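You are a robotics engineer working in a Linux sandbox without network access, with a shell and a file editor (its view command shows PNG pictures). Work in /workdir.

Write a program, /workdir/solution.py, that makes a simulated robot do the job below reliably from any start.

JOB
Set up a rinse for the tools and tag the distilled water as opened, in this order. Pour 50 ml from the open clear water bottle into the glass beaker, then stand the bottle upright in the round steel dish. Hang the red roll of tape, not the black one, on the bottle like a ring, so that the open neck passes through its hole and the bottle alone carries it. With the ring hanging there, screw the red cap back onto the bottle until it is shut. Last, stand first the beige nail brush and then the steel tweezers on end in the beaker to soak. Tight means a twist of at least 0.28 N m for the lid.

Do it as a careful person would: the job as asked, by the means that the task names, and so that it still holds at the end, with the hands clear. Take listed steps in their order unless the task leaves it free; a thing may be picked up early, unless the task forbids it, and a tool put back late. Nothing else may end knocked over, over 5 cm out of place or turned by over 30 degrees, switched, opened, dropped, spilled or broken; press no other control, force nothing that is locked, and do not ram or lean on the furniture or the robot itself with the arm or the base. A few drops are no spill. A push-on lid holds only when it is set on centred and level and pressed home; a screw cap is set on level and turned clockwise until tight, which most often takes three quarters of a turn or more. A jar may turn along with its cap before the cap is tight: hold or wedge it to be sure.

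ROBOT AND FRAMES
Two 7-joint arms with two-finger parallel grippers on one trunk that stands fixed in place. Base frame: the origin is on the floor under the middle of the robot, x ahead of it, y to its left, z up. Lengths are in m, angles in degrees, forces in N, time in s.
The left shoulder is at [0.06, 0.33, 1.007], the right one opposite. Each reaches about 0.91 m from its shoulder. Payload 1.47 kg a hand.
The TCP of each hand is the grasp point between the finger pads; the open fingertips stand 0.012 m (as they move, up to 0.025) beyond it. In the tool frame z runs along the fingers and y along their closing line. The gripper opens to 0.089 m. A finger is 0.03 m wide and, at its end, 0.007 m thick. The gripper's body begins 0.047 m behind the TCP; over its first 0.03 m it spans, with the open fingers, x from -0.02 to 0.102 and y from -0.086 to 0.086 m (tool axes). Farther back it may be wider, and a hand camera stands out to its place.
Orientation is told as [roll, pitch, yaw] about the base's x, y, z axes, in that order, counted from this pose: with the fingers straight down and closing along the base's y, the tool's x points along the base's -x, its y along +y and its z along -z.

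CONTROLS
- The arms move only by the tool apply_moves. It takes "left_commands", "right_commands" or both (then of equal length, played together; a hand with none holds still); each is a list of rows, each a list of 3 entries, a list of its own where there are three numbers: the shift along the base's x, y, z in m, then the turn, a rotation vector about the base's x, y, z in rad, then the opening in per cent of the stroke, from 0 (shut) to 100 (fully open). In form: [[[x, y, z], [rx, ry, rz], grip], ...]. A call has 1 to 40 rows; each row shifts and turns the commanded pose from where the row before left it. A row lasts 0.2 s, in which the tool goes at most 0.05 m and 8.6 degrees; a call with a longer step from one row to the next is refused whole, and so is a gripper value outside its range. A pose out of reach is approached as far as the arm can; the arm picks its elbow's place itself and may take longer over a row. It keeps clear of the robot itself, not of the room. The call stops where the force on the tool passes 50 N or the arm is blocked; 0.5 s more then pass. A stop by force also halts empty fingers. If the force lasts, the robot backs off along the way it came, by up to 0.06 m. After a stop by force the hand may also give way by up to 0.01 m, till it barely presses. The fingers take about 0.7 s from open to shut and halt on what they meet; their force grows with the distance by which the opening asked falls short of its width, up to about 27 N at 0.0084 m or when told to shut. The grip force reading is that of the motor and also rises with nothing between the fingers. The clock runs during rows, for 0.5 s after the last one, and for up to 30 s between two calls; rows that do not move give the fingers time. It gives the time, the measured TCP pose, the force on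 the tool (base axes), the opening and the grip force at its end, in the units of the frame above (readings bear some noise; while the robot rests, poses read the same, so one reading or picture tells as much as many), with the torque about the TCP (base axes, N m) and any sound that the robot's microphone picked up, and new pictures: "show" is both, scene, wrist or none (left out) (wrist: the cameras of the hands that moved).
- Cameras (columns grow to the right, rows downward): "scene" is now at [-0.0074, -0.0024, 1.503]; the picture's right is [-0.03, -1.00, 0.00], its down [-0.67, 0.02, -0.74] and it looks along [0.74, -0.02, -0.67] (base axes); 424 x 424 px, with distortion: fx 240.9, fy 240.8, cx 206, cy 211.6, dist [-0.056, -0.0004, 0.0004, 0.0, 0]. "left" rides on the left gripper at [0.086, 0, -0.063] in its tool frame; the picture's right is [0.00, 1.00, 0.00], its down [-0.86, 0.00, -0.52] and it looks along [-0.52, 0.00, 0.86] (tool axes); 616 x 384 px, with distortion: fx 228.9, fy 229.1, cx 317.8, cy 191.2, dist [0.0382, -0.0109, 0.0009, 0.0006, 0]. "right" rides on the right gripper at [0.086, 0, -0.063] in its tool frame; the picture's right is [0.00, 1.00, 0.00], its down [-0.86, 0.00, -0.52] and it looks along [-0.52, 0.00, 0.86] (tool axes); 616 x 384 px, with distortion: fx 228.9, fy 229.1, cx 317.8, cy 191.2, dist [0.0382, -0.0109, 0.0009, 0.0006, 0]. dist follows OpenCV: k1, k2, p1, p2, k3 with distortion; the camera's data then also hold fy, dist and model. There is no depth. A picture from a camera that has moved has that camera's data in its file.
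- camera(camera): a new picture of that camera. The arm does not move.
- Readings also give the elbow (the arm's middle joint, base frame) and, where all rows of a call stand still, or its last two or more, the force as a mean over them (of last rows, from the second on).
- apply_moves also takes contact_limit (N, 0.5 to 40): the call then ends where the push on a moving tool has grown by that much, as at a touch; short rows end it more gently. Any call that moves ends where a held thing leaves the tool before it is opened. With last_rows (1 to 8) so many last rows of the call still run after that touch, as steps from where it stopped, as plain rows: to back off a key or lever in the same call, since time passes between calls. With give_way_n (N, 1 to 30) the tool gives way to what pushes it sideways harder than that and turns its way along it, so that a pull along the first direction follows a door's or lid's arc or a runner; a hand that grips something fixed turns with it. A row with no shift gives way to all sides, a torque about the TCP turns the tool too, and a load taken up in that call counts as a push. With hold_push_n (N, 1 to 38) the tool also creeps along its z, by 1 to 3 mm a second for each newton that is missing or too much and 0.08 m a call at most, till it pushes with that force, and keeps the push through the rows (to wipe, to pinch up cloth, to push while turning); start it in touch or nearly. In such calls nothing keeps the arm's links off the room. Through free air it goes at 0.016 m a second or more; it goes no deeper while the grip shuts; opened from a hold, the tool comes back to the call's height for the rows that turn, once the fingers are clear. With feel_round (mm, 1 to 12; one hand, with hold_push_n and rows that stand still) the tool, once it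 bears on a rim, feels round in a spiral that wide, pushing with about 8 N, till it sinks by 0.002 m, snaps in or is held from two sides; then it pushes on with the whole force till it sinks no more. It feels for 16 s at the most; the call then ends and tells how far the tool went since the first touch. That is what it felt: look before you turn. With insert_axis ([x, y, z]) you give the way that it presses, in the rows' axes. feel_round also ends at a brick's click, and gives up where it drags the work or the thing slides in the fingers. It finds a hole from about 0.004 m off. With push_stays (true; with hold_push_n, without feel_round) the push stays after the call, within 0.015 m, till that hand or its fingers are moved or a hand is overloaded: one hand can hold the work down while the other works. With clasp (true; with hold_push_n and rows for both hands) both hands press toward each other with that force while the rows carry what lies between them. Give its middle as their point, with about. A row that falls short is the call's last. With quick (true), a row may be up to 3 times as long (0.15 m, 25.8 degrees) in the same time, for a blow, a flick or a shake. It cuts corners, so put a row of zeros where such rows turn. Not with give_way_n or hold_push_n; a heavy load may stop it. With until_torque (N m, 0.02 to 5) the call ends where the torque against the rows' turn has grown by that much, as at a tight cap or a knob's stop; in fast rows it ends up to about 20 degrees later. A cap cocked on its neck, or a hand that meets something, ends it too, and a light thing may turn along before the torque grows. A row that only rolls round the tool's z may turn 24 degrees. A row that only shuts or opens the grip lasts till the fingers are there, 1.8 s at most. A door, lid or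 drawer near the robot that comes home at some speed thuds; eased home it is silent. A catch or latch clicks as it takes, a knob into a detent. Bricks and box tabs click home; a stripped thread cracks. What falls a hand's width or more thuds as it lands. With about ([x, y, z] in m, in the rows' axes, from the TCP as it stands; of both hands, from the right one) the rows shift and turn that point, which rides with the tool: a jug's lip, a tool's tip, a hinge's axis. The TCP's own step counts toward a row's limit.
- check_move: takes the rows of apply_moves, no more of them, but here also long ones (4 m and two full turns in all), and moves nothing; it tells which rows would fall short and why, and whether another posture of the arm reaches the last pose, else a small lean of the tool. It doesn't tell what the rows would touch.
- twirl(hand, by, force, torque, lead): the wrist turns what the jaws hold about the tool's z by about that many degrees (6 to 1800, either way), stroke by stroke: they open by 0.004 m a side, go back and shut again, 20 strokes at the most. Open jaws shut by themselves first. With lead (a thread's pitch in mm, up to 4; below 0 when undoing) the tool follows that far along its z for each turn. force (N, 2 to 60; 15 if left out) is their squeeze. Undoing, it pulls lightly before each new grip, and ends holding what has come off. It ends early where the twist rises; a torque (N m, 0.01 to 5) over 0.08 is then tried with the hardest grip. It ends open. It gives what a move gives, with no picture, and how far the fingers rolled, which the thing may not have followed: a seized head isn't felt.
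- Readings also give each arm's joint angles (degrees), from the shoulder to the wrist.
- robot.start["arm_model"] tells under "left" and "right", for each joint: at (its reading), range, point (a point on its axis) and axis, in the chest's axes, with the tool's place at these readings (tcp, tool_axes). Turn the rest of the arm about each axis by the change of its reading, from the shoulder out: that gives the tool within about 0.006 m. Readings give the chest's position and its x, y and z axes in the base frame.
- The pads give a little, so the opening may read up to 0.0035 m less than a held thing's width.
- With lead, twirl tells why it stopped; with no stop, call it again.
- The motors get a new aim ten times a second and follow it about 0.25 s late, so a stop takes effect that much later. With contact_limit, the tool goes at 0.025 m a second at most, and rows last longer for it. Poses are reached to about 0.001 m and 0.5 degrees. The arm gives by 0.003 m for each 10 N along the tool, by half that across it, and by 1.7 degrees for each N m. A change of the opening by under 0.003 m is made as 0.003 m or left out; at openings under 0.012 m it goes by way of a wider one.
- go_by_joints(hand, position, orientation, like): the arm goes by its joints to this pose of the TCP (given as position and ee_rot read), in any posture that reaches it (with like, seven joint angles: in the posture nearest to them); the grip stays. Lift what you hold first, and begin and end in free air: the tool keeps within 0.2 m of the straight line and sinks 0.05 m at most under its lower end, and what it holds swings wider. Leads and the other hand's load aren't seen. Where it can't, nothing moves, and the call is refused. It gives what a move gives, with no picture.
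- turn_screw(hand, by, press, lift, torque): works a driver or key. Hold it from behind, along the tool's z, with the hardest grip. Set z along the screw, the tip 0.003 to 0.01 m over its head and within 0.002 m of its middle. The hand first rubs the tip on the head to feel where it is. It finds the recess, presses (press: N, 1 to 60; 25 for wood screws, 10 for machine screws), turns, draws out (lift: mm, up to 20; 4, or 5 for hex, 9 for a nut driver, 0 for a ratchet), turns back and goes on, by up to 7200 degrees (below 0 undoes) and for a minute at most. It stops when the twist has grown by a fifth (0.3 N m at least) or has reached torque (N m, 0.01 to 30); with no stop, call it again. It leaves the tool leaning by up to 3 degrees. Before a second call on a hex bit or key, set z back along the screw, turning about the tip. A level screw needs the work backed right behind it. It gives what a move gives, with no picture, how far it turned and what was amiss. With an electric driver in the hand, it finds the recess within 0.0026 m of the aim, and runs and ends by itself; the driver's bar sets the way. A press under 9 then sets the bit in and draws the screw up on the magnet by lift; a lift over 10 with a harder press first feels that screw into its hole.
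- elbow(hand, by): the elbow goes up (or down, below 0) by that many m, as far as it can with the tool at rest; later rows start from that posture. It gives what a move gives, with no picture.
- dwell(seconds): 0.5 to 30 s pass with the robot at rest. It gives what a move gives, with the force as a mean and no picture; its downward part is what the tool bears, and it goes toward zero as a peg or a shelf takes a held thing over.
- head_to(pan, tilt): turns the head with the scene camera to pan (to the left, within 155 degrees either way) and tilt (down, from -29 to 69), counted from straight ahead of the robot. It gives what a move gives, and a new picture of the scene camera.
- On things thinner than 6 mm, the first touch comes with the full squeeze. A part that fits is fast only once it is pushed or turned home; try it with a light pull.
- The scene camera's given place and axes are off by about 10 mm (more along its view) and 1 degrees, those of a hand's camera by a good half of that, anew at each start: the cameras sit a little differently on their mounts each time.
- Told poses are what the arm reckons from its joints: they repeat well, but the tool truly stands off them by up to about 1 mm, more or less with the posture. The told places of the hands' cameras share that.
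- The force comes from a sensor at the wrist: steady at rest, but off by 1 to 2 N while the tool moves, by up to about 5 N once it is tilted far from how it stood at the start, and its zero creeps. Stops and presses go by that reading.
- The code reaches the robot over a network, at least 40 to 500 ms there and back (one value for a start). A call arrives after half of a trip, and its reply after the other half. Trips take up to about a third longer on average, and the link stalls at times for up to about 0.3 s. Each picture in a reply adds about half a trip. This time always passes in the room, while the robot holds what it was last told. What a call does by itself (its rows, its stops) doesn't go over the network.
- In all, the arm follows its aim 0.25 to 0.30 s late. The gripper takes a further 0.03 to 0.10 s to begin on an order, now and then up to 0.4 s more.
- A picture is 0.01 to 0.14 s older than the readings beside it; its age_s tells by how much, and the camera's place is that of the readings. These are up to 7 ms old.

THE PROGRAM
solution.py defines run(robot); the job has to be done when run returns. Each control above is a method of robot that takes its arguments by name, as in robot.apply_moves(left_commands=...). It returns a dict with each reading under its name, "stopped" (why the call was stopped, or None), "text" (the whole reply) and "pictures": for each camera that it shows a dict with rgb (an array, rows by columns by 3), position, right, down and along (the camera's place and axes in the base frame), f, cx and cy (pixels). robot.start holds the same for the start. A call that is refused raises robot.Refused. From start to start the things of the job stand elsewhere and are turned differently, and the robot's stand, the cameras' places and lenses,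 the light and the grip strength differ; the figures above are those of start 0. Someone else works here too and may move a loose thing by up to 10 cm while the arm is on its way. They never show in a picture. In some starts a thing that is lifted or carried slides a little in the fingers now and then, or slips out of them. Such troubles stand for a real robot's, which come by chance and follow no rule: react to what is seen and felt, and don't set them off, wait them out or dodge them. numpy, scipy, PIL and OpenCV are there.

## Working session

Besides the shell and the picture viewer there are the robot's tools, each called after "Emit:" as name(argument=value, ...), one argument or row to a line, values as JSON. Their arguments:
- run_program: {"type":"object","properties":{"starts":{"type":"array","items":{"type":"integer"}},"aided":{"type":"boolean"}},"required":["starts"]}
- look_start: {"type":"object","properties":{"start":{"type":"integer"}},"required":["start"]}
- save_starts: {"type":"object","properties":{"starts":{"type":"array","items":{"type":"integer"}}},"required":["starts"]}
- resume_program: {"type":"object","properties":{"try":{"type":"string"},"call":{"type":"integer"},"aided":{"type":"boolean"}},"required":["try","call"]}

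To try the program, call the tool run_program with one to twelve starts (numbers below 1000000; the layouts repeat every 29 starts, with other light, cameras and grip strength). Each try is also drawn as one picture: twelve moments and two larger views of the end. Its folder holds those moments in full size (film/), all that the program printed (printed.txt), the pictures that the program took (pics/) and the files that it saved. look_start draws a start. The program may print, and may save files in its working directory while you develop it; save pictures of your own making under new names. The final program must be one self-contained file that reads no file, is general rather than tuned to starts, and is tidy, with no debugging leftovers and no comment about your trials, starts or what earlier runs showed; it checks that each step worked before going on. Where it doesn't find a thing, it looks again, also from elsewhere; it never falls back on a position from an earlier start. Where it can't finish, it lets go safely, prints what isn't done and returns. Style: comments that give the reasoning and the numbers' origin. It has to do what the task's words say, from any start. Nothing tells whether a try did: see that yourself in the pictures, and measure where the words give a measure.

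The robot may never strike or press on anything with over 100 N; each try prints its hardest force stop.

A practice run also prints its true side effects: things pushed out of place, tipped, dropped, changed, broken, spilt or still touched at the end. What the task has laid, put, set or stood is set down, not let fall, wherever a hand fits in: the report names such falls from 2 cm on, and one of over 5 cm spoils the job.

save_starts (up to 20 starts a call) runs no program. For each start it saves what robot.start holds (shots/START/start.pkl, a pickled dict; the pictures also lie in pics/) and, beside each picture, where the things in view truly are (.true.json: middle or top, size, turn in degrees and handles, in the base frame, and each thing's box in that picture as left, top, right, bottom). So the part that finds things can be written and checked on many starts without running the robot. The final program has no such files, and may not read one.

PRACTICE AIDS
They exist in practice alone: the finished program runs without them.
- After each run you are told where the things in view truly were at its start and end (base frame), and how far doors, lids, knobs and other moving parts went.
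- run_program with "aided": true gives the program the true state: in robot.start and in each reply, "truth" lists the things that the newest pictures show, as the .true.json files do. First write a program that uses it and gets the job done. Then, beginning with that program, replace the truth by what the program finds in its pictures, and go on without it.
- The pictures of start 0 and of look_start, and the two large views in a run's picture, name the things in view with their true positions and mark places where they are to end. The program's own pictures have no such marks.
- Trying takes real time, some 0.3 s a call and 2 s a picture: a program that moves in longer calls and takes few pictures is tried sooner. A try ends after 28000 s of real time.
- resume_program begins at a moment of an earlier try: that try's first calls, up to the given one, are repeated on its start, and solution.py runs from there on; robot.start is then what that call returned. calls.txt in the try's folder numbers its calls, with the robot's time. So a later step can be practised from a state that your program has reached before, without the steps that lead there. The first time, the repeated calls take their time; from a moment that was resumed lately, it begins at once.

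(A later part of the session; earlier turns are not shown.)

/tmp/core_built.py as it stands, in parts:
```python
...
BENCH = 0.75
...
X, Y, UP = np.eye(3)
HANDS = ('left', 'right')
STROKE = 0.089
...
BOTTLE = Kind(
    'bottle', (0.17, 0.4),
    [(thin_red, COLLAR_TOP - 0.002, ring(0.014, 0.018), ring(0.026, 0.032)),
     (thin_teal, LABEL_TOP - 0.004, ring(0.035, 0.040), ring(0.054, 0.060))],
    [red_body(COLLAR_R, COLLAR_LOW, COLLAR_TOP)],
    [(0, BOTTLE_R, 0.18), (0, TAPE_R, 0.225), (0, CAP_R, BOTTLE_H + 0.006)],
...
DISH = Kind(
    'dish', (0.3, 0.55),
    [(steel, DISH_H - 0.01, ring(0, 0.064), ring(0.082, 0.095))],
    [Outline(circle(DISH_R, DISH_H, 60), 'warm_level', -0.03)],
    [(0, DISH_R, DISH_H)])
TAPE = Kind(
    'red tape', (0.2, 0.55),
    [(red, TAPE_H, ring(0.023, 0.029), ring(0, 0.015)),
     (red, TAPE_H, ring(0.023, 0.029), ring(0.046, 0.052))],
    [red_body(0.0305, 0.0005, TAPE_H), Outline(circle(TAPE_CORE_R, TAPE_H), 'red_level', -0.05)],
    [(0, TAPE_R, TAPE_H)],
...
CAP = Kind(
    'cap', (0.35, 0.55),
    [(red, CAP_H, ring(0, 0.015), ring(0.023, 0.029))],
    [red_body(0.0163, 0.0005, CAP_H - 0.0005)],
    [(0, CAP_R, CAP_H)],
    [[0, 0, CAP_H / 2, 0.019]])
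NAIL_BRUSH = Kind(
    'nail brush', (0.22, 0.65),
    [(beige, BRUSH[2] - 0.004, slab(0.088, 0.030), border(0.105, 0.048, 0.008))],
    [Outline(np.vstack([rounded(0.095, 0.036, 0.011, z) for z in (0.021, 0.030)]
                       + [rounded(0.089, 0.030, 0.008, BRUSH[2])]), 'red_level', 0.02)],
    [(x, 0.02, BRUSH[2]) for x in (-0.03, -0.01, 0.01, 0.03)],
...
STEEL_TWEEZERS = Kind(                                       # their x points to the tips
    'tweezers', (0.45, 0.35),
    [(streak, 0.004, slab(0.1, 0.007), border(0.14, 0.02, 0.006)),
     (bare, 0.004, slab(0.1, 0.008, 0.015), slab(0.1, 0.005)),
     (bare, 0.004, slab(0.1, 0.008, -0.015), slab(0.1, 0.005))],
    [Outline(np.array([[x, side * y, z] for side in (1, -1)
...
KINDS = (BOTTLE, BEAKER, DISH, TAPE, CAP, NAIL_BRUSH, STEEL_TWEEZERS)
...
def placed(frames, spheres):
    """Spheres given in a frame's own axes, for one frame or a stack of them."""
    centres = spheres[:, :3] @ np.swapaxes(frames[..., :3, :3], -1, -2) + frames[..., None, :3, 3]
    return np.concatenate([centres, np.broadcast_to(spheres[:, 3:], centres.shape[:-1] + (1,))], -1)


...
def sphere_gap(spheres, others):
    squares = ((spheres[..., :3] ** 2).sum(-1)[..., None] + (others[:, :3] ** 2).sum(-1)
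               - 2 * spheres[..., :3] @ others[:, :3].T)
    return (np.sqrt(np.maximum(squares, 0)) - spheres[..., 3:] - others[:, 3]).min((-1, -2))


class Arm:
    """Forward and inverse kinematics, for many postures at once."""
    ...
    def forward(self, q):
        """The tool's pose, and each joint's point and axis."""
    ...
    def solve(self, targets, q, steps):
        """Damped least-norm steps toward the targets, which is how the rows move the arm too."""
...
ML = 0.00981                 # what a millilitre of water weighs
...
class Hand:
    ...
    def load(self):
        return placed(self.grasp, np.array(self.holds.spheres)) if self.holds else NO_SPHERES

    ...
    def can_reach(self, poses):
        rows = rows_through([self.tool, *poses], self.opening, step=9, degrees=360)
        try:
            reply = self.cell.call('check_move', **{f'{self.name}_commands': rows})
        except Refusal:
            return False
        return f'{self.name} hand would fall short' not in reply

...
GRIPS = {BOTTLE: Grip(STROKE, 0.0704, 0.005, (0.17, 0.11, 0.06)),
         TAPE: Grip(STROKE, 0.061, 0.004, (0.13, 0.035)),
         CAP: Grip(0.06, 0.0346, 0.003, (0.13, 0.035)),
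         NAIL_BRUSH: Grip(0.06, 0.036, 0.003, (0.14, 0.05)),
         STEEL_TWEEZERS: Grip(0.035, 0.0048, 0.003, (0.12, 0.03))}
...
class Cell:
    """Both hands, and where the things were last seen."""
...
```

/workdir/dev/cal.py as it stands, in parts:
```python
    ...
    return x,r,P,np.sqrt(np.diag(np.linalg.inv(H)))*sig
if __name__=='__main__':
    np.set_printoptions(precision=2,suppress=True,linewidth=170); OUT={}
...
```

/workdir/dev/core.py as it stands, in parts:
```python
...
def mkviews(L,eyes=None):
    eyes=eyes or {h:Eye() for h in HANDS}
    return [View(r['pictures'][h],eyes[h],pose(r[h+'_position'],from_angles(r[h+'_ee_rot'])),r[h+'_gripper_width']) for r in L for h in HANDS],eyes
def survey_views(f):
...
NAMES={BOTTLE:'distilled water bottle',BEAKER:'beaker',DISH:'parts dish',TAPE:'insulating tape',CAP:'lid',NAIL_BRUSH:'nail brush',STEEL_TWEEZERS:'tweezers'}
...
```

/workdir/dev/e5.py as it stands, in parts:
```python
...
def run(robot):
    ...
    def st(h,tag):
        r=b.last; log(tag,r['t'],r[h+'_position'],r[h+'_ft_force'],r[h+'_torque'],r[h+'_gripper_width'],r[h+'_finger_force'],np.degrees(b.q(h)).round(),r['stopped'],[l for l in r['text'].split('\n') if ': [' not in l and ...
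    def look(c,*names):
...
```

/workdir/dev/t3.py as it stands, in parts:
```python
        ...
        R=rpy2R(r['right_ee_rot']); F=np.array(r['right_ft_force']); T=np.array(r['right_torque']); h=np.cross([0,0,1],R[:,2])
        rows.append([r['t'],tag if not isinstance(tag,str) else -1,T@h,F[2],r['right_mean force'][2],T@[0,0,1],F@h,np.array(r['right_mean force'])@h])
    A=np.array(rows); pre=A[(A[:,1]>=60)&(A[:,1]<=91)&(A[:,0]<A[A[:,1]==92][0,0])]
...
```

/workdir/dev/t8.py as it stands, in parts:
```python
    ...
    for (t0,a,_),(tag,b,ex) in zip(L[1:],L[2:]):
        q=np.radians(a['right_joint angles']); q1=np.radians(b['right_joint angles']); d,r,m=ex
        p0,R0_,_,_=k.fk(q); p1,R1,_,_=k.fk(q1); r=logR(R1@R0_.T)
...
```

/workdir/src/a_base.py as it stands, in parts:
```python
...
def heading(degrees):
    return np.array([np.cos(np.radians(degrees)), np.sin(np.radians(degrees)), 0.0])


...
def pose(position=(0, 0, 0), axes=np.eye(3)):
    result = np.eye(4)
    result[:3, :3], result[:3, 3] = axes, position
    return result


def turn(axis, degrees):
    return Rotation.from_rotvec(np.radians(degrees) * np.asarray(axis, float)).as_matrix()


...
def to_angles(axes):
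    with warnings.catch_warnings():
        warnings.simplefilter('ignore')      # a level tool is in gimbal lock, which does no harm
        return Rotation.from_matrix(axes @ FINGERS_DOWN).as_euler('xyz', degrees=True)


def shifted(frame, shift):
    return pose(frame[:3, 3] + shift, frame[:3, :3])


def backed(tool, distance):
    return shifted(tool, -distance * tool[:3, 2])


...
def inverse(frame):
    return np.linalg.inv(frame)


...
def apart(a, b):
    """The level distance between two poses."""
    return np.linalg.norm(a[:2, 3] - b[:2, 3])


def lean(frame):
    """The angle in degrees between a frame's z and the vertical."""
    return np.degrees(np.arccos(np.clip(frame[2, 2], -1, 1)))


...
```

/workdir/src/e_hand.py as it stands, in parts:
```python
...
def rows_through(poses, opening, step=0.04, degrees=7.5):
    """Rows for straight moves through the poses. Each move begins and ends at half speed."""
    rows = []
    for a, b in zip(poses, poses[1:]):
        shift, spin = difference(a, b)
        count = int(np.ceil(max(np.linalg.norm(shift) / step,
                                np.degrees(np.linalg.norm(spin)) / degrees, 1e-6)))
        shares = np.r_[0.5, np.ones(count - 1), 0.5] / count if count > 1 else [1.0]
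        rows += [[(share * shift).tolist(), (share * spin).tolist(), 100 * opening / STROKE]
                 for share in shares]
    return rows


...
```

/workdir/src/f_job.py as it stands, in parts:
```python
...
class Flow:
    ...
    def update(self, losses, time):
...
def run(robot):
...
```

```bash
        `grasps` are (cost, the tool's pose in the thing's axes); `then` gives legs that have to be
        possible afterwards.
        """
        place, grip = self.where(kind), GRIPS[kind]
        corner = place[:2, 3] - 0.1
        wood = bench_map(self.overview, bare, BENCH, np.array([corner, corner + 0.2]))[0]
        options = []
        for cost, grasp in grasps:
            tool = place @ grasp
            tips = placed(tool, finger_spheres(grip.opening))
            tips = tips[tips[:, 2] < BENCH + CLUTTER]
            if len(tips):                         # the fingertips should come down on bare wood
                cost += 0.5 * (1 - sample(wood, (tips[:, :2] - corner) / CELL).mean())
            legs = [Leg(backed(tool, distance), grip.opening, near=(kind,))
                    for distance in (*grip.stages, 0)]
            legs[0].near = ()
            options.append(Option(legs + then(tool), cost, grasp))
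        grasp = self.go(hand, options, f'to the {kind.name}').note
        hand.way_out = [hand.tool]
        for distance in grip.stages[1:]:
            hand.move(backed(self.confirm(kind, hand.look()) @ grasp, distance), step=0.03)
        if hand.touch(self.confirm(kind, hand.look()) @ grasp, force=4, step=0.005) > 0.004:
            raise Trouble(f'the fingers met something on their way to the {kind.name}')

    def lift(self, hand, kind):
        """Take the thing that lies between the fingers, and raise it."""
        hand.seize(kind)
        hand.holds, hand.grasp = kind, inverse(hand.tool) @ self.places.pop(kind)
        self.lost[kind] = hand.thing[:3, 3]
        hand.look()
        hand.way_out = [shifted(hand.tool, 0.12 * UP)]
        hand.back_out()
        hand.look()
E
python3 - <<'E'
def sub(f,a,b):
    s=open(f).read(); assert s.count(a)==1,(f,a,s.count(a)); open(f,'w').write(s.replace(a,b))
sub('/workdir/src/a_base.py','''    """A step did not work; the message says how."""
''','''    """A step did not work; the message says how."""


class Refusal(Trouble):
    """The robot refused a call, so nothing has moved."""
''')
sub('/workdir/src/e_hand.py',"raise Trouble(f'{control} was refused","raise Refusal(f'{control} was refused")
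sub('/workdir/src/e_hand.py',"""        except Trouble:
            return False
        return f'{self""","""        except Refusal:
            return False
        return f'{self""")
E
cat > src/f_job.py <<'E'

# ------------------------------------------------------------------------------------- pouring

AMOUNT = 50.0                # ml
EMPTY_BOTTLE = 0.42          # N; with it, the model below has 2.25 N begin to run at 92 degrees


def first_drop(weight):
    """The tilt at which a bottle of this weight begins to run: where its water reaches the lip."""
    heights, step = np.linspace(0.003, BOTTLE_H, 120, retstep=True)
    radii = np.interp(heights, [SHOULDER_H, NECK_H], [BOTTLE_R - 0.001, MOUTH_R - 0.003])
    tilts = np.arange(110, 30, -0.5)
    level = radii[-1] - (BOTTLE_H - heights) / np.tan(np.radians(tilts))[:, None]
    level = np.clip(level / radii, -1, 1)
    kept = (radii ** 2 * (np.arccos(level) - level * np.sqrt(1 - level ** 2))).sum(1) * step * 1e6
    return np.interp((weight - EMPTY_BOTTLE) / ML, kept, tilts)


class Flow:
    """A Kalman filter over the scale's two readings: ml poured, ml a second, the force's zero."""

    FADE = 3.5               # s; the time in which the stream dies down at a steady tilt

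    def __init__(self, poured, time):
        self.state, self.spread, self.time = np.array([poured, 0, 0.0]), np.diag([2, 0, 0.0]), time
        self.tilted()

    def tilted(self):
        self.spread += np.diag([0, 3.0 ** 2, 300.0 ** 2])

    def update(self, losses, time):
        left = np.exp((self.time - time) / self.FADE)
        ahead = np.array([[1, self.FADE * (1 - left), 0], [0, left, 0], [0, 0, 1]])
        self.state, self.time = ahead @ self.state, time
        self.spread = ahead @ self.spread @ ahead.T + np.diag([0.2, 0.15, 0.1])
        reads = np.array([[1, 0, 0], [1, 0, 1]])
        gain = self.spread @ reads.T @ np.linalg.inv(reads @ self.spread @ reads.T
                                                     + np.diag([4.0, 1.2]) ** 2)
        self.state += gain @ (losses - reads @ self.state)
        self.spread -= gain @ reads @ self.spread
        return self.state[:2]


# ------------------------------------------------------------------------------------- the job

GRASP_H, HOLD_H = 0.14, 0.11     # on the bottle: high enough to see its collar; clear of the cap
RING_H = 0.202                   # the tape's underside, once it rests on the bottle's shoulder
CAP_SET_H, CAP_SHUT_H = 0.227, 0.224    # the cap's rim: set on the thread, and screwed down


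def side_grasps(height, best):
    return [(abs(azimuth - best) / 100, pose(height * UP, axes_from(heading(azimuth), UP)))
            for azimuth in range(-30, 91, 10)]


def top_grasps(kind, clearance):
    height = tip_reach(GRIPS[kind].width) + clearance
    return [(0, pose(height * UP, from_angles([0, 0, yaw]))) for yaw in range(0, 360, 15)]


def end_grasp(kind, length, end, tilt, camera, depth, clearance):
    """A grasp on one end of a lying tool, tilted so that the hand stays out of the beaker.

    The fingertips reach `depth` along the tool. With camera = 1 the camera faces its free end.
    """
    inward, (cos, sin, _) = -end * X, heading(tilt)
    axes = axes_from(cos * inward - sin * UP, camera * (sin * inward + cos * UP))
    corners = np.array([[x, 0, tip_reach(GRIPS[kind].width)] for x in (-0.015, 0.015)]) @ axes.T
    return pose((depth - length / 2 - (corners @ inward).max()) * inward
                + (clearance - corners[:, 2].min()) * UP, axes)


class Job(Cell):
    """The steps. Each can be begun again after a Trouble, and then does what is still missing."""

    def __init__(self, robot):
        super().__init__(robot)
        self.poured = 0.0
        self.water = None        # the bottle's weight
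        self.gap = None          # from the beaker's axis to the room beside the brush

    def dish_poses(self, azimuth):
        """With the bottle over the dish, where its foot clears the beaker too, and down in it."""
        hand, dish = self.right, self.where(DISH)
        down = pose(dish[:3, 3] + DISH_FLOOR * UP, hand.upright(2, azimuth))
        return hand.carrying(at_height(down, BENCH + BEAKER_H + 0.02)), hand.carrying(down)

    def take_bottle(self):
        hand = self.right
        if hand.holds is BOTTLE:
            return
        bottle, dish = self.where(BOTTLE), self.where(DISH)
        self.park(self.left)

        def then(tool):
            # The posture cannot be changed later, so it has to allow the pour and the dish too.
            lifted = shifted(tool, 0.13 * UP)
            over = pose([*dish[:2, 3], lifted[2, 3]], axes_from(heading(45), UP))
            return [Leg(p, 0.07, near=(BOTTLE,))
                    for p in (lifted, lifted @ pose(axes=turn(UP, 105)), lifted, over)]

        self.reach_for(hand, BOTTLE, side_grasps(GRASP_H, bearing(bottle[:3, 3] - hand.arm.points[0])),
                       then)
        tare = hand.weight(4)
        self.lift(hand, BOTTLE)
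        self.water = hand.weight(4) - tare

    def spout(self, azimuth, tilt, aside=False):
        """The tool's pose that holds the bottle at this tilt, with its lip over the beaker.

        The heights keep the bottle's side 2 cm from the rim. Aside, the camera sees all of the
        rim, and the hand is higher than the beaker.
        """
        hand, along, right = self.right, heading(azimuth), heading(azimuth - 90)
        roll = turn(along, tilt)
        height = np.interp(tilt, [0, 45, 70, 80, 90], [0.27, 0.19, 0.06, 0.035, 0.022])
        lip = self.where(BEAKER)[:3, 3] + (BEAKER_H + height) * UP - 0.005 * right
        if aside:
            lip += 0.03 * right - 0.08 * along + np.interp(tilt, [45, 70], [0, 0.065]) * UP
        return hand.carrying(pose(lip - roll @ (BOTTLE_H * UP + MOUTH_R * right),
                                  roll @ hand.upright(2, azimuth)))

    def pour(self):
        hand = self.right
        self.take_bottle()
        self.where(BEAKER)
        self.park(self.left)
        onset = first_drop(self.water - self.poured * ML)
        rest = onset - 3 - 0.15 * abs(onset - 92)       # the model is surest near 92 degrees
        steep = min(70, rest - 10)

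        def lead_in(azimuth):
            return [self.spout(azimuth, tilt, True) for tilt in (0, steep * 0.65, steep)]

        options = [Option([hand.leg(tool) for tool in lead_in(azimuth)]
                          + [hand.leg(self.spout(azimuth, tilt), (BEAKER,)) for tilt in (steep, onset + 6)],
                          abs(azimuth - 15) / 100, azimuth) for azimuth in range(-30, 81, 10)]
        azimuth = self.go(hand, options, 'to the beaker').note
        hand.way_out = lead_in(azimuth)[::-1]
        hand.move(*lead_in(azimuth)[1:], step=0.03, degrees=6)
        self.confirm(BEAKER, hand.look())
        hand.way_out.insert(0, self.spout(azimuth, steep))
        hand.move(*(self.spout(azimuth, tilt) for tilt in (steep, (steep + rest) / 2, rest)),
                  step=0.02, degrees=3)
        self.confirm(BEAKER, hand.look(), 0.01)
        hand.move(self.spout(azimuth, rest))
        full = hand.weight(14) + self.poured * ML
        tilt = onset - 0.8
        while self.poured < AMOUNT - 3.5:
            tilt = self.let_run(azimuth, tilt, onset + 10, full)
            hand.move(self.spout(azimuth, rest), degrees=3)
            self.poured = (full - hand.weight(12)) / ML
        print(f'poured {self.poured:.0f} ml')
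        hand.back_out()

    def let_run(self, azimuth, tilt, limit, full):
        """Tilt on whenever the stream has died down, until the amount is about to be reached.

        A degree lets out some 25 ml, so the steps shrink as the amount nears; and about a
        second's flow still follows on the order to stop. Returns a tilt for topping up.
        """
        hand = self.right
        flow = Flow(self.poured, self.readings['t'])
        while tilt < limit:
            hand.move(self.spout(azimuth, tilt), degrees=2)
            flow.tilted()
            for count in range(1, 12):
                poured, rate = flow.update((full - hand.weigh()) / ML, self.readings['t'])
                self.poured = poured
                if poured + rate >= AMOUNT - 0.5:
                    return tilt
                if count >= 3 and rate < 0.8:
                    break
            tilt += np.clip((AMOUNT - poured) / 45, 0.3, 0.7)
        raise Trouble('no more water comes out of the bottle')

    def stand_bottle(self):
        hand = self.right
        self.take_bottle()
        self.where(DISH)
        self.park(self.left)
        options = [Option([hand.leg(over), hand.leg(down, (DISH,)),
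                           Leg(backed(down, 0.13), STROKE, near=(DISH,))], abs(azimuth - 42) / 100, azimuth)
                   for azimuth in range(0, 91, 10) for over, down in [self.dish_poses(azimuth)]]
        azimuth = self.go(hand, options, 'to the dish').note
        self.confirm(DISH, self.watch(self.left, self.places[DISH][:3, 3] + DISH_H * UP))
        hand.look()
        over, down = self.dish_poses(azimuth)
        hand.way_out = [over]
        hand.move(shifted(down, (DISH_H - DISH_FLOOR + 0.012) * UP), step=0.025)
        self.confirm(DISH, self.left.look())
        hand.look()
        down = self.dish_poses(azimuth)[1]
        short = hand.touch(shifted(down, -0.012 * UP), step=0.004)
        if not 0.002 < short < 0.02:
            raise Trouble('the bottle did not meet the floor of the dish')
        self.places[BOTTLE] = pose([*hand.thing[:2, 3], BENCH + DISH_FLOOR])
        hand.way_out = [backed(hand.tool, 0.13)]
        hand.release(STROKE)
        hand.back_out()
        place, support = fit(BOTTLE, [hand.look(), self.left.look()], self.places[BOTTLE],
                             np.array([0.01, 0.01, 0.003, 0, 0, 0]), slack=0.012)
        if support < BOTTLE.least[1]:
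            self.lose(BOTTLE, place)
            raise Trouble('the bottle is not standing where it was set down')
        self.places[BOTTLE] = at_height(place, BENCH + DISH_FLOOR)
        if apart(place, self.places[DISH]) > 0.015:
            raise Trouble('the bottle is off the middle of the dish')

    def on_neck(self, azimuth, height, back=0.0):
        """The left tool's pose with its load on the bottle's axis; `back` is away from the camera."""
        hand, bottle = self.left, self.places[BOTTLE]
        return hand.carrying(pose(bottle[:3, 3] + height * UP - back * heading(azimuth),
                                  hand.upright(0, azimuth)))

    def bring_to_neck(self, lowest, roll=0):
        """Bring the left hand's load over the neck, with the camera looking straight down on it."""
        hand, options = self.left, []
        for azimuth in range(0, 360, 15):
            over = self.on_neck(azimuth, BOTTLE_H + 0.025)
            legs = [hand.leg(self.on_neck(azimuth, BOTTLE_H + 0.04, 0.05))]
            legs += [hand.leg(over @ pose(axes=turn(UP, a)), (BOTTLE,)) for a in (-roll, roll, 0)]
            options.append(Option(legs + [hand.leg(self.on_neck(azimuth, lowest), (BOTTLE,))], 0, azimuth))
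        return self.go(hand, options, 'to the neck').note

    def hang_tape(self):
        hand = self.left
        if hand.holds is not TAPE:
            self.where(TAPE)
            self.park(self.right)
            self.reach_for(hand, TAPE, top_grasps(TAPE, 0.005))
            self.lift(hand, TAPE)
        azimuth = self.bring_to_neck(RING_H)
        self.confirm(BOTTLE, hand.look())
        hand.move(self.on_neck(azimuth, BOTTLE_H + 0.008), step=0.02)
        hand.way_out = [shifted(hand.tool, 0.03 * UP)]
        hand.look()
        hand.move(self.on_neck(azimuth, BOTTLE_H + 0.003))
        short = hand.touch(self.on_neck(azimuth, RING_H - 0.008))
        if not 0.002 < short < 0.014:
            raise Trouble('the tape did not come down on the shoulder of the bottle')
        hand.way_out = [self.on_neck(azimuth, BOTTLE_H + 0.025), self.on_neck(azimuth, BOTTLE_H + 0.04, 0.05)]
        hand.release(STROKE)
        hand.back_out()
        self.see_ring(hand.look())

    def see_ring(self, view):
        """Check that the tape hangs on the bottle; it centres itself, so it marks the neck too."""
        view = view.without([placed(hand.tool, hand.load) for hand in self.hands if hand.holds])
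        expected = shifted(self.places[BOTTLE], RING_H * UP)
        place, support = fit(TAPE, [view], expected, np.array([0.005, 0.005, 0.002, 0.02, 0.02, 0]))
        if support < 0.4 or abs(place[2, 3] - expected[2, 3]) > 0.008:
            self.lose(TAPE, expected)
            raise Trouble('the tape is not hanging on the bottle')
        self.places[BOTTLE] = pose([*place[:2, 3], self.places[BOTTLE][2, 3]])

    def screw_cap(self):
        hand, helper = self.left, self.right
        if hand.holds is not CAP:
            self.where(CAP)
            self.park(helper)
            self.reach_for(hand, CAP, top_grasps(CAP, 0.009))
            self.lift(hand, CAP)
        azimuth = self.bring_to_neck(CAP_SET_H, roll=60)
        self.see_ring(hand.look())
        self.hold_bottle()
        self.see_ring(hand.look())
        hand.move(self.on_neck(azimuth, BOTTLE_H + 0.008), step=0.02)
        hand.way_out = [shifted(hand.tool, 0.03 * UP)]
        hand.look()
        hand.move(self.on_neck(azimuth, BOTTLE_H + 0.003))
        short = hand.touch(self.on_neck(azimuth, CAP_SET_H - 0.006), force=3, step=0.0015)
        if short > 0.012:
            raise Trouble('the cap came down on the rim of the neck')
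        hand.holds = None
        reply = self.call('twirl', hand=hand.name, by=720, force=25, torque=0.4, lead=3)
        hand.release(GRIPS[CAP].opening)
        hand.back_out()
        hand.look()
        helper.release(STROKE)
        helper.back_out()
        helper.look()
        if 'torque' not in (reply['stopped'] or ''):
            raise Trouble('the cap did not get tight')

    def hold_bottle(self):
        hand = self.right
        options = [Option([Leg(shifted(backed(tool, 0.13), 0.03 * UP), STROKE),
                           Leg(tool, STROKE, near=(BOTTLE,))], cost, grasp)
                   for cost, grasp in side_grasps(HOLD_H, 42) for tool in [self.places[BOTTLE] @ grasp]]
        grasp = self.go(hand, options, 'to the bottle').note
        hand.way_out = [backed(self.places[BOTTLE] @ grasp, 0.11), hand.tool]
        hand.look()
        hand.move(backed(self.places[BOTTLE] @ grasp, 0.07), step=0.03)
        if hand.touch(self.places[BOTTLE] @ grasp, force=3, step=0.005) > 0.004:
            raise Trouble('the fingers met something on their way to the bottle')
        hand.seize(BOTTLE)

    def on_end(self, size, azimuth, offset, height):
        """The right tool's pose with its load upended, the free end this far over the beaker's floor."""
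        hand = self.right
        free = -np.sign(inverse(hand.grasp)[0, 3])
        axes = axes_from(heading(azimuth), -free * UP)
        end = self.places[BEAKER][:3, 3] + offset + (BEAKER_FLOOR + height) * UP
        return hand.carrying(pose(end - axes @ [free * size[0] / 2, 0, size[2] / 2], axes))

    def soak(self, kind, size, grasps, offset, opening):
        hand, over = self.right, BEAKER_H + 0.015
        if hand.holds is not kind:
            self.where(kind)
            self.park(self.left)
            self.reach_for(hand, kind, grasps)
            self.lift(hand, kind)
        self.where(BEAKER)
        options = []
        for azimuth in range(0, 360, 20):
            above, inside = (self.on_end(size, azimuth, offset(azimuth), h) for h in (over, 0.005))
            # A camera below the fingers sees the rim from a little way back; one above them has
            # to look past them.
            shifts = ([0.04 * heading(azimuth) + 0.01 * UP] if above[2, 0] < 0 else
                      [0.08 * (heading(azimuth) + side * above[:3, 1]) for side in (1, -1)])
            options += [Option([hand.leg(shifted(above, shift)), hand.leg(above),
                                hand.leg(inside, (BEAKER,))], 0, azimuth) for shift in shifts]
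        azimuth = self.go(hand, options, 'to the beaker').note
        self.confirm(BEAKER, hand.look())
        hand.move(self.on_end(size, azimuth, offset(azimuth), over), step=0.025)
        hand.way_out = [hand.tool]
        hand.look()
        short = hand.touch(self.on_end(size, azimuth, offset(azimuth), -0.004), step=0.004)
        hand.look()
        if short > 0.019:
            raise Trouble(f'the {kind.name} met something on the way into the beaker')
        hand.release(opening)
        hand.way_out = [shifted(backed(hand.tool, 0.04), 0.01 * UP), shifted(backed(hand.tool, 0.06), 0.06 * UP)]
        hand.back_out()
        self.watch(hand, self.places[BEAKER][:3, 3] + BEAKER_H * UP, (0.2, 0.26), steep=10)
        return offset(azimuth)

    def soak_brush(self):
        grasps = [(cost, end_grasp(NAIL_BRUSH, BRUSH[0], end, tilt, camera, 0.027, 0.003))
                  for end in (1, -1)
                  for cost, tilt, camera in ((0, 50, 1), (0.2, 42, 1), (0.3, 60, 1), (1.5, 85, -1))]
        offset = self.soak(NAIL_BRUSH, BRUSH, grasps, lambda azimuth: -0.006 * heading(azimuth), 0.042)
        self.gap = -0.022 * unit(offset)

    def soak_tweezers(self):
        grasps = [(cost, end_grasp(STEEL_TWEEZERS, TWEEZERS[0], -1, tilt, camera, 0.021, 0.002))
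                  for cost, tilt, camera in ((0, 90, -1), (0.3, 78, -1), (0.5, 100, -1), (1, 55, 1))]
        self.soak(STEEL_TWEEZERS, TWEEZERS, grasps, lambda azimuth: self.gap, 0.022)

    def clear_hands(self):
        for hand in self.hands:
            self.park(hand)

    def recover(self):
        """Bring both hands back into free air. The left goes first, as it works above the right."""
        for hand in self.hands:
            if not hand.holds and hand.opening == 0:
                hand.release(min(hand.width + 0.02, STROKE))
            hand.back_out()


def run(robot):
    job = Job(robot)
    steps = [('look the bench over', job.survey),
             ('pour 50 ml into the beaker', job.pour),
             ('stand the bottle in the dish', job.stand_bottle),
             ('hang the red tape on the bottle', job.hang_tape),
             ('screw the cap on', job.screw_cap),
             ('stand the nail brush in the beaker', job.soak_brush),
             ('stand the tweezers in the beaker', job.soak_tweezers),
             ('take the hands away', job.clear_hands)]
    troubles = 0
    while steps and troubles < 4:
        try:
            if troubles:
                job.recover()
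            steps[0][1]()
            steps, troubles = steps[1:], 0
        except Trouble as trouble:
            print(f'{steps[0][0]}: {trouble}')
            troubles += 1
    print('not done: ' + '; '.join(name for name, _ in steps) if steps else 'done')
E
cd dev; python3 -c "
from core import *
for w in (1.5,2,2.15,2.25,2.3,2.75,3,4,5,6,7): print(w,first_drop(w))
"
```

```text
1.5 94.19064910886209
2 92.45308832430987
2.15 91.9664168407353
2.25 91.64903984959612
2.3 91.49054797874179
2.75 90.11363866922729
3 89.37205605230284
4 86.49549677781994
5 83.63953152690331
6 80.61867795799108
7 76.67382884026996
```

```bash
cd /workdir; sed -i 's/^EMPTY_BOTTLE = 0.42 /EMPTY_BOTTLE = 0.5  /' src/f_job.py
cat > dev/fake.py <<'E'
# kinematic stand-in for the robot: tests planning and flow without rendering
from core import *
import traceback
def layout(i):
    T={}
    for c in ['scene','left','right']:
        for t in json.load(open(f'/workdir/shots/{i}/pics/000_{c}.true.json'))['things']: T[t['name']]=t
    P={}
    for k,n in NAMES.items():
        t=T.get(n)
        if t: P[k]=pose([*t.get('centre',t.get('top'))[:2],BENCH],turn(UP,t['yaw']*k.long))
    low=min(p[0,3] for k,p in P.items()); edge=0.45 if low<0.525 else 0.5 if low<0.575 else 0.55
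    if CAP not in P:
        d=P[DISH][:3,3]; x=edge+0.08; P[CAP]=pose([x,d[1]-np.sqrt(max(0.14**2-(d[0]-x)**2,0)),BENCH])
    return P,edge
class FakeView:
    def __init__(s,picture,eye,tool,width): s.eye=eye; s.tool=tool
    def without(s,b): return s
class Fake:
    class Refused(Exception): pass
    def __init__(s,i,moves=0,seed=0):
        s.start=st=pickle.load(open(f'/workdir/shots/{i}/start.pkl','rb')); s.P,s.edge=layout(i); s.rng=np.random.default_rng(seed*100+i)
        s.arm={h:Arm(st,h) for h in HANDS}; s.q={h:np.radians(st[h+'_joint angles']) for h in HANDS}; s.w={h:0.089 for h in HANDS}; s.held={h:None for h in HANDS}
        s.t=0; s.poured=0; s.notes=[]; s.movable=set(s.rng.choice(7,moves,replace=False)); s.ncalls=0; s.swings=0; s.fixed=set()
    def tool(s,h): return s.arm[h].forward(s.q[h][None])[0][0]
    def reply(s,**kw):
        r=dict(t=s.t,stopped=None,text='',pictures={h:None for h in HANDS}); s.ncalls+=1
        for h in HANDS:
            T=s.tool(h); W=(2.25-s.poured*ML)*(s.held[h] is not None and s.held[h][0] is BOTTLE)
            r.update({h+'_position':T[:3,3],h+'_ee_rot':to_angles(T[:3,:3]),h+'_gripper_width':s.w[h],h+'_joint angles':np.degrees(s.q[h]),h+'_ft_force':np.array([0,0,-W+s.rng.normal()*.04]),h+'_torque':np.zeros(3),h+'_mean force':np.array([0,0,-W+s.rng.normal()*.012])})
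        r.update(kw); return r
    def tick(s,dt):
        s.t+=dt
        for h in HANDS:
            if s.held[h]: s.P[s.held[h][0]]=s.tool(h)@s.held[h][1]
            for j in list(s.movable):
                k=KINDS[j]
                if k not in s.fixed and np.linalg.norm(s.tool(h)[:3,3]-s.P[k][:3,3])<0.27 and s.t>15:
                    s.movable.discard(j)
                    for _ in range(100):
                        p=shifted(s.P[k],heading(s.rng.uniform(0,360))*s.rng.uniform(.05,.1)); R=lambda k:max(abs(x)+r for x,r,hh in k.columns)
                        if s.edge+R(k)*.6<p[0,3]<min(0.76,s.edge+0.27) and -0.52<p[1,3]<0.63 and all(apart(p,q)>R(k)+R(o)+0.015 for o,q in s.P.items() if o is not k): s.P[k]=p; s.notes.append('moved '+k.name); break
        s.poured+=max((lean(s.P[BOTTLE])-91.9)*25-s.poured,0)*(1-np.exp(-dt/3.5))
    def track(s,h,q,cmd,row):
        n=max(1,int(np.ceil(max(np.linalg.norm(row[0])/.03,np.linalg.norm(row[1])/.15)))); ok=True
        for _ in range(n):
            cmd=pose(cmd[:3,3]+np.array(row[0])/n,Rotation.from_rotvec(np.array(row[1])/n).as_matrix()@cmd[:3,:3]); qq,o=s.arm[h].solve(cmd[None],q[None],8); q=qq[0]; ok&=o[0]
        return q,cmd,ok
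    def check_move(s,**kw):
        (key,rows),=kw.items(); h=key[:-9]; q=s.q[h]; cmd=s.tool(h); assert len(rows)<=40
        for row in rows:
            q,cmd,ok=s.track(h,q,cmd,row)
            if not ok: return {h+' hand would fall short':'x'}
        return {}
    def apply_moves(s,left_commands=None,right_commands=None,show=None,contact_limit=None,**kw):
        R={h:r for h,r in zip(HANDS,(left_commands,right_commands)) if r}; cmd={h:s.tool(h) for h in R}; n=len(list(R.values())[0]); assert n<=40
        for i in range(n):
            for h,rows in R.items():
                row=rows[i]; assert np.linalg.norm(row[0])<=.05 and np.linalg.norm(row[1])<=np.radians(8.6) and 0<=row[2]<=100,row
                s.q[h],cmd[h],ok=s.track(h,s.q[h],cmd[h],row); w=row[2]*STROKE/100
                if w<s.w[h]-1e-6 and not s.held[h] and w<1e-6:
                    tip=backed(s.tool(h),-0.01)[:3,3]
                    for k,p in s.P.items():
                        if k in GRIPS and k not in s.fixed and sphere_gap(np.r_[tip,0][None],placed(p,np.array(k.spheres)))<0.015:
                            w=GRIPS[k].width
                            if not(k is BOTTLE and TAPE in s.fixed): s.held[h]=(k,inverse(s.tool(h))@p)
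                            break
                    s.w[h]=w
                elif w>1e-6:
                    if s.held[h]: 
                        if s.held[h][0] is not BOTTLE: s.fixed.add(s.held[h][0])
                        else: s.fixed|={DISH}; s.movable.discard(0)
                    s.held[h]=None; s.w[h]=w
                if s.held[h]: s.movable.discard(KINDS.index(s.held[h][0]))
            s.tick(0.2)
            if contact_limit and s.held[h]:
                k=s.held[h][0]; z=s.P[k][2,3]
                if z<{BOTTLE:.764,TAPE:.966,CAP:.991,NAIL_BRUSH:.81,STEEL_TWEEZERS:.814}[k]+.001: s.tick(.7); return s.reply(stopped='touch')
        s.tick(.7); return s.reply()
    def go_by_joints(s,hand,position,orientation,like): s.q[hand]=np.radians(like); s.tick(3); s.swings+=1; return s.reply()
    def camera(s,camera): s.tick(.3); return dict(t=s.t,pictures={h:None for h in HANDS})
    def dwell(s,seconds): s.tick(seconds+.3); return s.reply()
    def twirl(s,hand,**kw): s.tick(30); s.w[hand]=.0515; s.held[hand]=None; s.fixed.add(CAP); return s.reply(stopped='torque',**{'fingers rolled':300})
def simulate(i,moves=0,seed=0,verbose=False):
    F=Fake(i,moves,seed)
    def canon(k,p): return p if k.long or lean(p)>20 else pose(p[:3,3])
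    def fit(kind,views,guess,spread,about=None,slack=0):
        p=F.P[kind]
        if np.linalg.norm(p[:3,3]-guess[:3,3])>0.012: return guess,0.
        return pose(p[:3,3],guess[:3,:3]),1.
    C.View=FakeView; C.calibrate=lambda v:1000; C.learn_wood=lambda v:None; C.bench_area=lambda v:np.array([[F.edge,-.55],[F.edge+.36,.7]])
    C.fit=fit; C.refine=lambda k,v,g:fit(k,v,g,0); C.find=lambda k,v,a,floor=BENCH:canon(k,F.P[k]); C.bench_map=lambda v,f,h,a:(np.ones((101,101),np.float32),None)
    out=[]; C.print=lambda *a:out.append(' '.join(map(str,a)))
    go=C.Cell.go
    def go2(self,hand,options,purpose):
        t0=time.time(); n=F.swings; t=F.t
        try: r=go(self,hand,options,purpose)
        finally:
            if verbose: print(f'  {hand.name} {purpose} cpu {time.time()-t0:.1f} t {F.t-t:.1f} swings {F.swings-n}',np.degrees(hand.posture).round(),hand.tool[:3,3])
        return r
    C.Cell.go=go2; t0=time.time()
    try: C.run(F)
    except Exception: out.append(traceback.format_exc())
    C.Cell.go=go
    print(i,f'cpu {time.time()-t0:.0f} t {F.t:.0f} calls {F.ncalls} swings {F.swings} ml {F.poured:.0f}',F.notes,[o for o in out if not o.startswith('poured')],flush=True)
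if __name__=='__main__':
    a=sys.argv[1:]; moves=int(os.environ.get('M',0))
    for i in (map(int,a) if a else range(29)): simulate(i,moves,int(os.environ.get('S',0)),len(a)==1)
E
cd dev; OMP_NUM_THREADS=1 OPENBLAS_NUM_THREADS=1 python3 fake.py 0
```

```text
0 cpu 0 t 0 calls 0 swings 0 ml 0 [] ['Traceback (most recent call last):\n  File "/workdir/dev/fake.py", line 102, in simulate\n    try: C.run(F)\n         ~~~~~^^^\n  File "/tmp/core_built.py", line 1782, in run\n    steps[0][1]()\n    ~~~~~~~~~~~^^\n  File "/tmp/core_built.py", line 1288, in survey\n    reply = self.call(\'apply_moves\', left_commands=left, right_commands=right, show=\'wrist\')\n  File "/tmp/core_built.py", line 1198, in call\n    reply = getattr(self.robot, control)(**arguments)\n  File "/workdir/dev/fake.py", line 59, in apply_moves\n    row=rows[i]; assert np.linalg.norm(row[0])<=.05 and np.linalg.norm(row[1])<=np.radians(8.6) and 0<=row[2]<=100,row\n                        ^^^^^^^^^^^^^^^^^^^^^^^^^^^^^^^^^^^^^^^^^^^^^^^^^^^^^^^^^^^^^^^^^^^^^^^^^^^^^^^^^^^^^^^^^^\nAssertionError: [[0.010077777777777781, 0.01462222222222222, -0.00748888888888889], [-9.077831274118675e-05, -4.2234217000504855e-05, 0.04857831819257781], 100.00000000000001]\n']
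```

```bash
cd /workdir; sed -i 's|100 \* opening / STROKE\]|opening / STROKE * 100]|' src/e_hand.py; cd dev; export OMP_NUM_THREADS=1 OPENBLAS_NUM_THREADS=1; python3 fake.py 0
```

```text
  left to its side cpu 0.1 t 2.7 swings 0 [  37.  -15.  -49.  101.  -11.   89. -131.] [0.46 0.48 1.12]
  right to the bottle cpu 0.8 t 9.4 swings 2 [-23.  69.  51. 140. -27. -79. -49.] [ 0.53 -0.04  0.89]
  right to the beaker cpu 0.2 t 3.5 swings 0 [ -87.   62.   66.  127. -110.  -39.   25.] [ 0.55 -0.3   1.01]
  right to the dish cpu 0.2 t 6.5 swings 0 [ 22.  66.  44.  77.   4. -47. -42.] [0.67 0.22 1.  ]
  left to look cpu 0.5 t 7.5 swings 2 [-125.  -65.   74.   81.   66.  109.   86.] [0.61 0.31 1.04]
  right to its side cpu 0.2 t 4.1 swings 0 [-64.  28.  26. 113. -91. -75.  41.] [ 0.56 -0.44  1.1 ]
  left to the red tape cpu 0.2 t 2.5 swings 0 [-107.  -83.   72.  116.   76.  103.  134.] [0.53 0.31 0.91]
  left to the neck cpu 0.3 t 6.3 swings 0 [-127.  -57.   86.   59.   63.  110.   48.] [0.64 0.18 1.07]
  left to the cap cpu 0.3 t 2.3 swings 0 [-101.  -73.   82.   93.   73.   96.   89.] [0.58 0.11 0.91]
  left to the neck cpu 0.4 t 2.5 swings 0 [-128.  -57.   86.   57.   63.  110.   49.] [0.64 0.18 1.08]
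  right to the bottle cpu 0.2 t 4.1 swings 0 [ 21.  70.  46. 101.   8. -80. -44.] [0.55 0.15 0.9 ]
  left to its side cpu 0.1 t 2.3 swings 0 [-131.  -47.   78.   83.   47.  104.  -14.] [0.56 0.44 1.1 ]
  right to the nail brush cpu 0.4 t 10.2 swings 2 [  19.   23.  -67.  137. -101.  -61.   43.] [ 0.46 -0.42  0.89]
  right to the beaker cpu 0.2 t 7.5 swings 0 [  73.  -15.  -72.  130. -151.   -9.  -52.] [ 0.54 -0.25  0.97]
  right to look cpu 0.2 t 4.7 swings 0 [  51.   51.  -57.   64. -161.  -73. -114.] [ 0.57 -0.21  0.95]
  right to the tweezers cpu 0.3 t 8.3 swings 2 [ 124.  -41. -126.   92.  -38.   56.   11.] [ 0.67 -0.48  0.9 ]
  right to the beaker cpu 0.4 t 4.1 swings 0 [ 107.  -52. -136.  158.  -57.  -81.  -33.] [ 0.5  -0.35  0.97]
  right to look cpu 0.5 t 7.9 swings 2 [ 25.  -1.  -7. 126. -29.  41.  68.] [ 0.56 -0.22  0.95]
  right to its side cpu 0.1 t 2.3 swings 0 [ 22. -15. -33. 117.  -4.  51. -10.] [ 0.56 -0.44  1.1 ]
0 cpu 7 t 322 calls 161 swings 10 ml 52 [] ['done']
```

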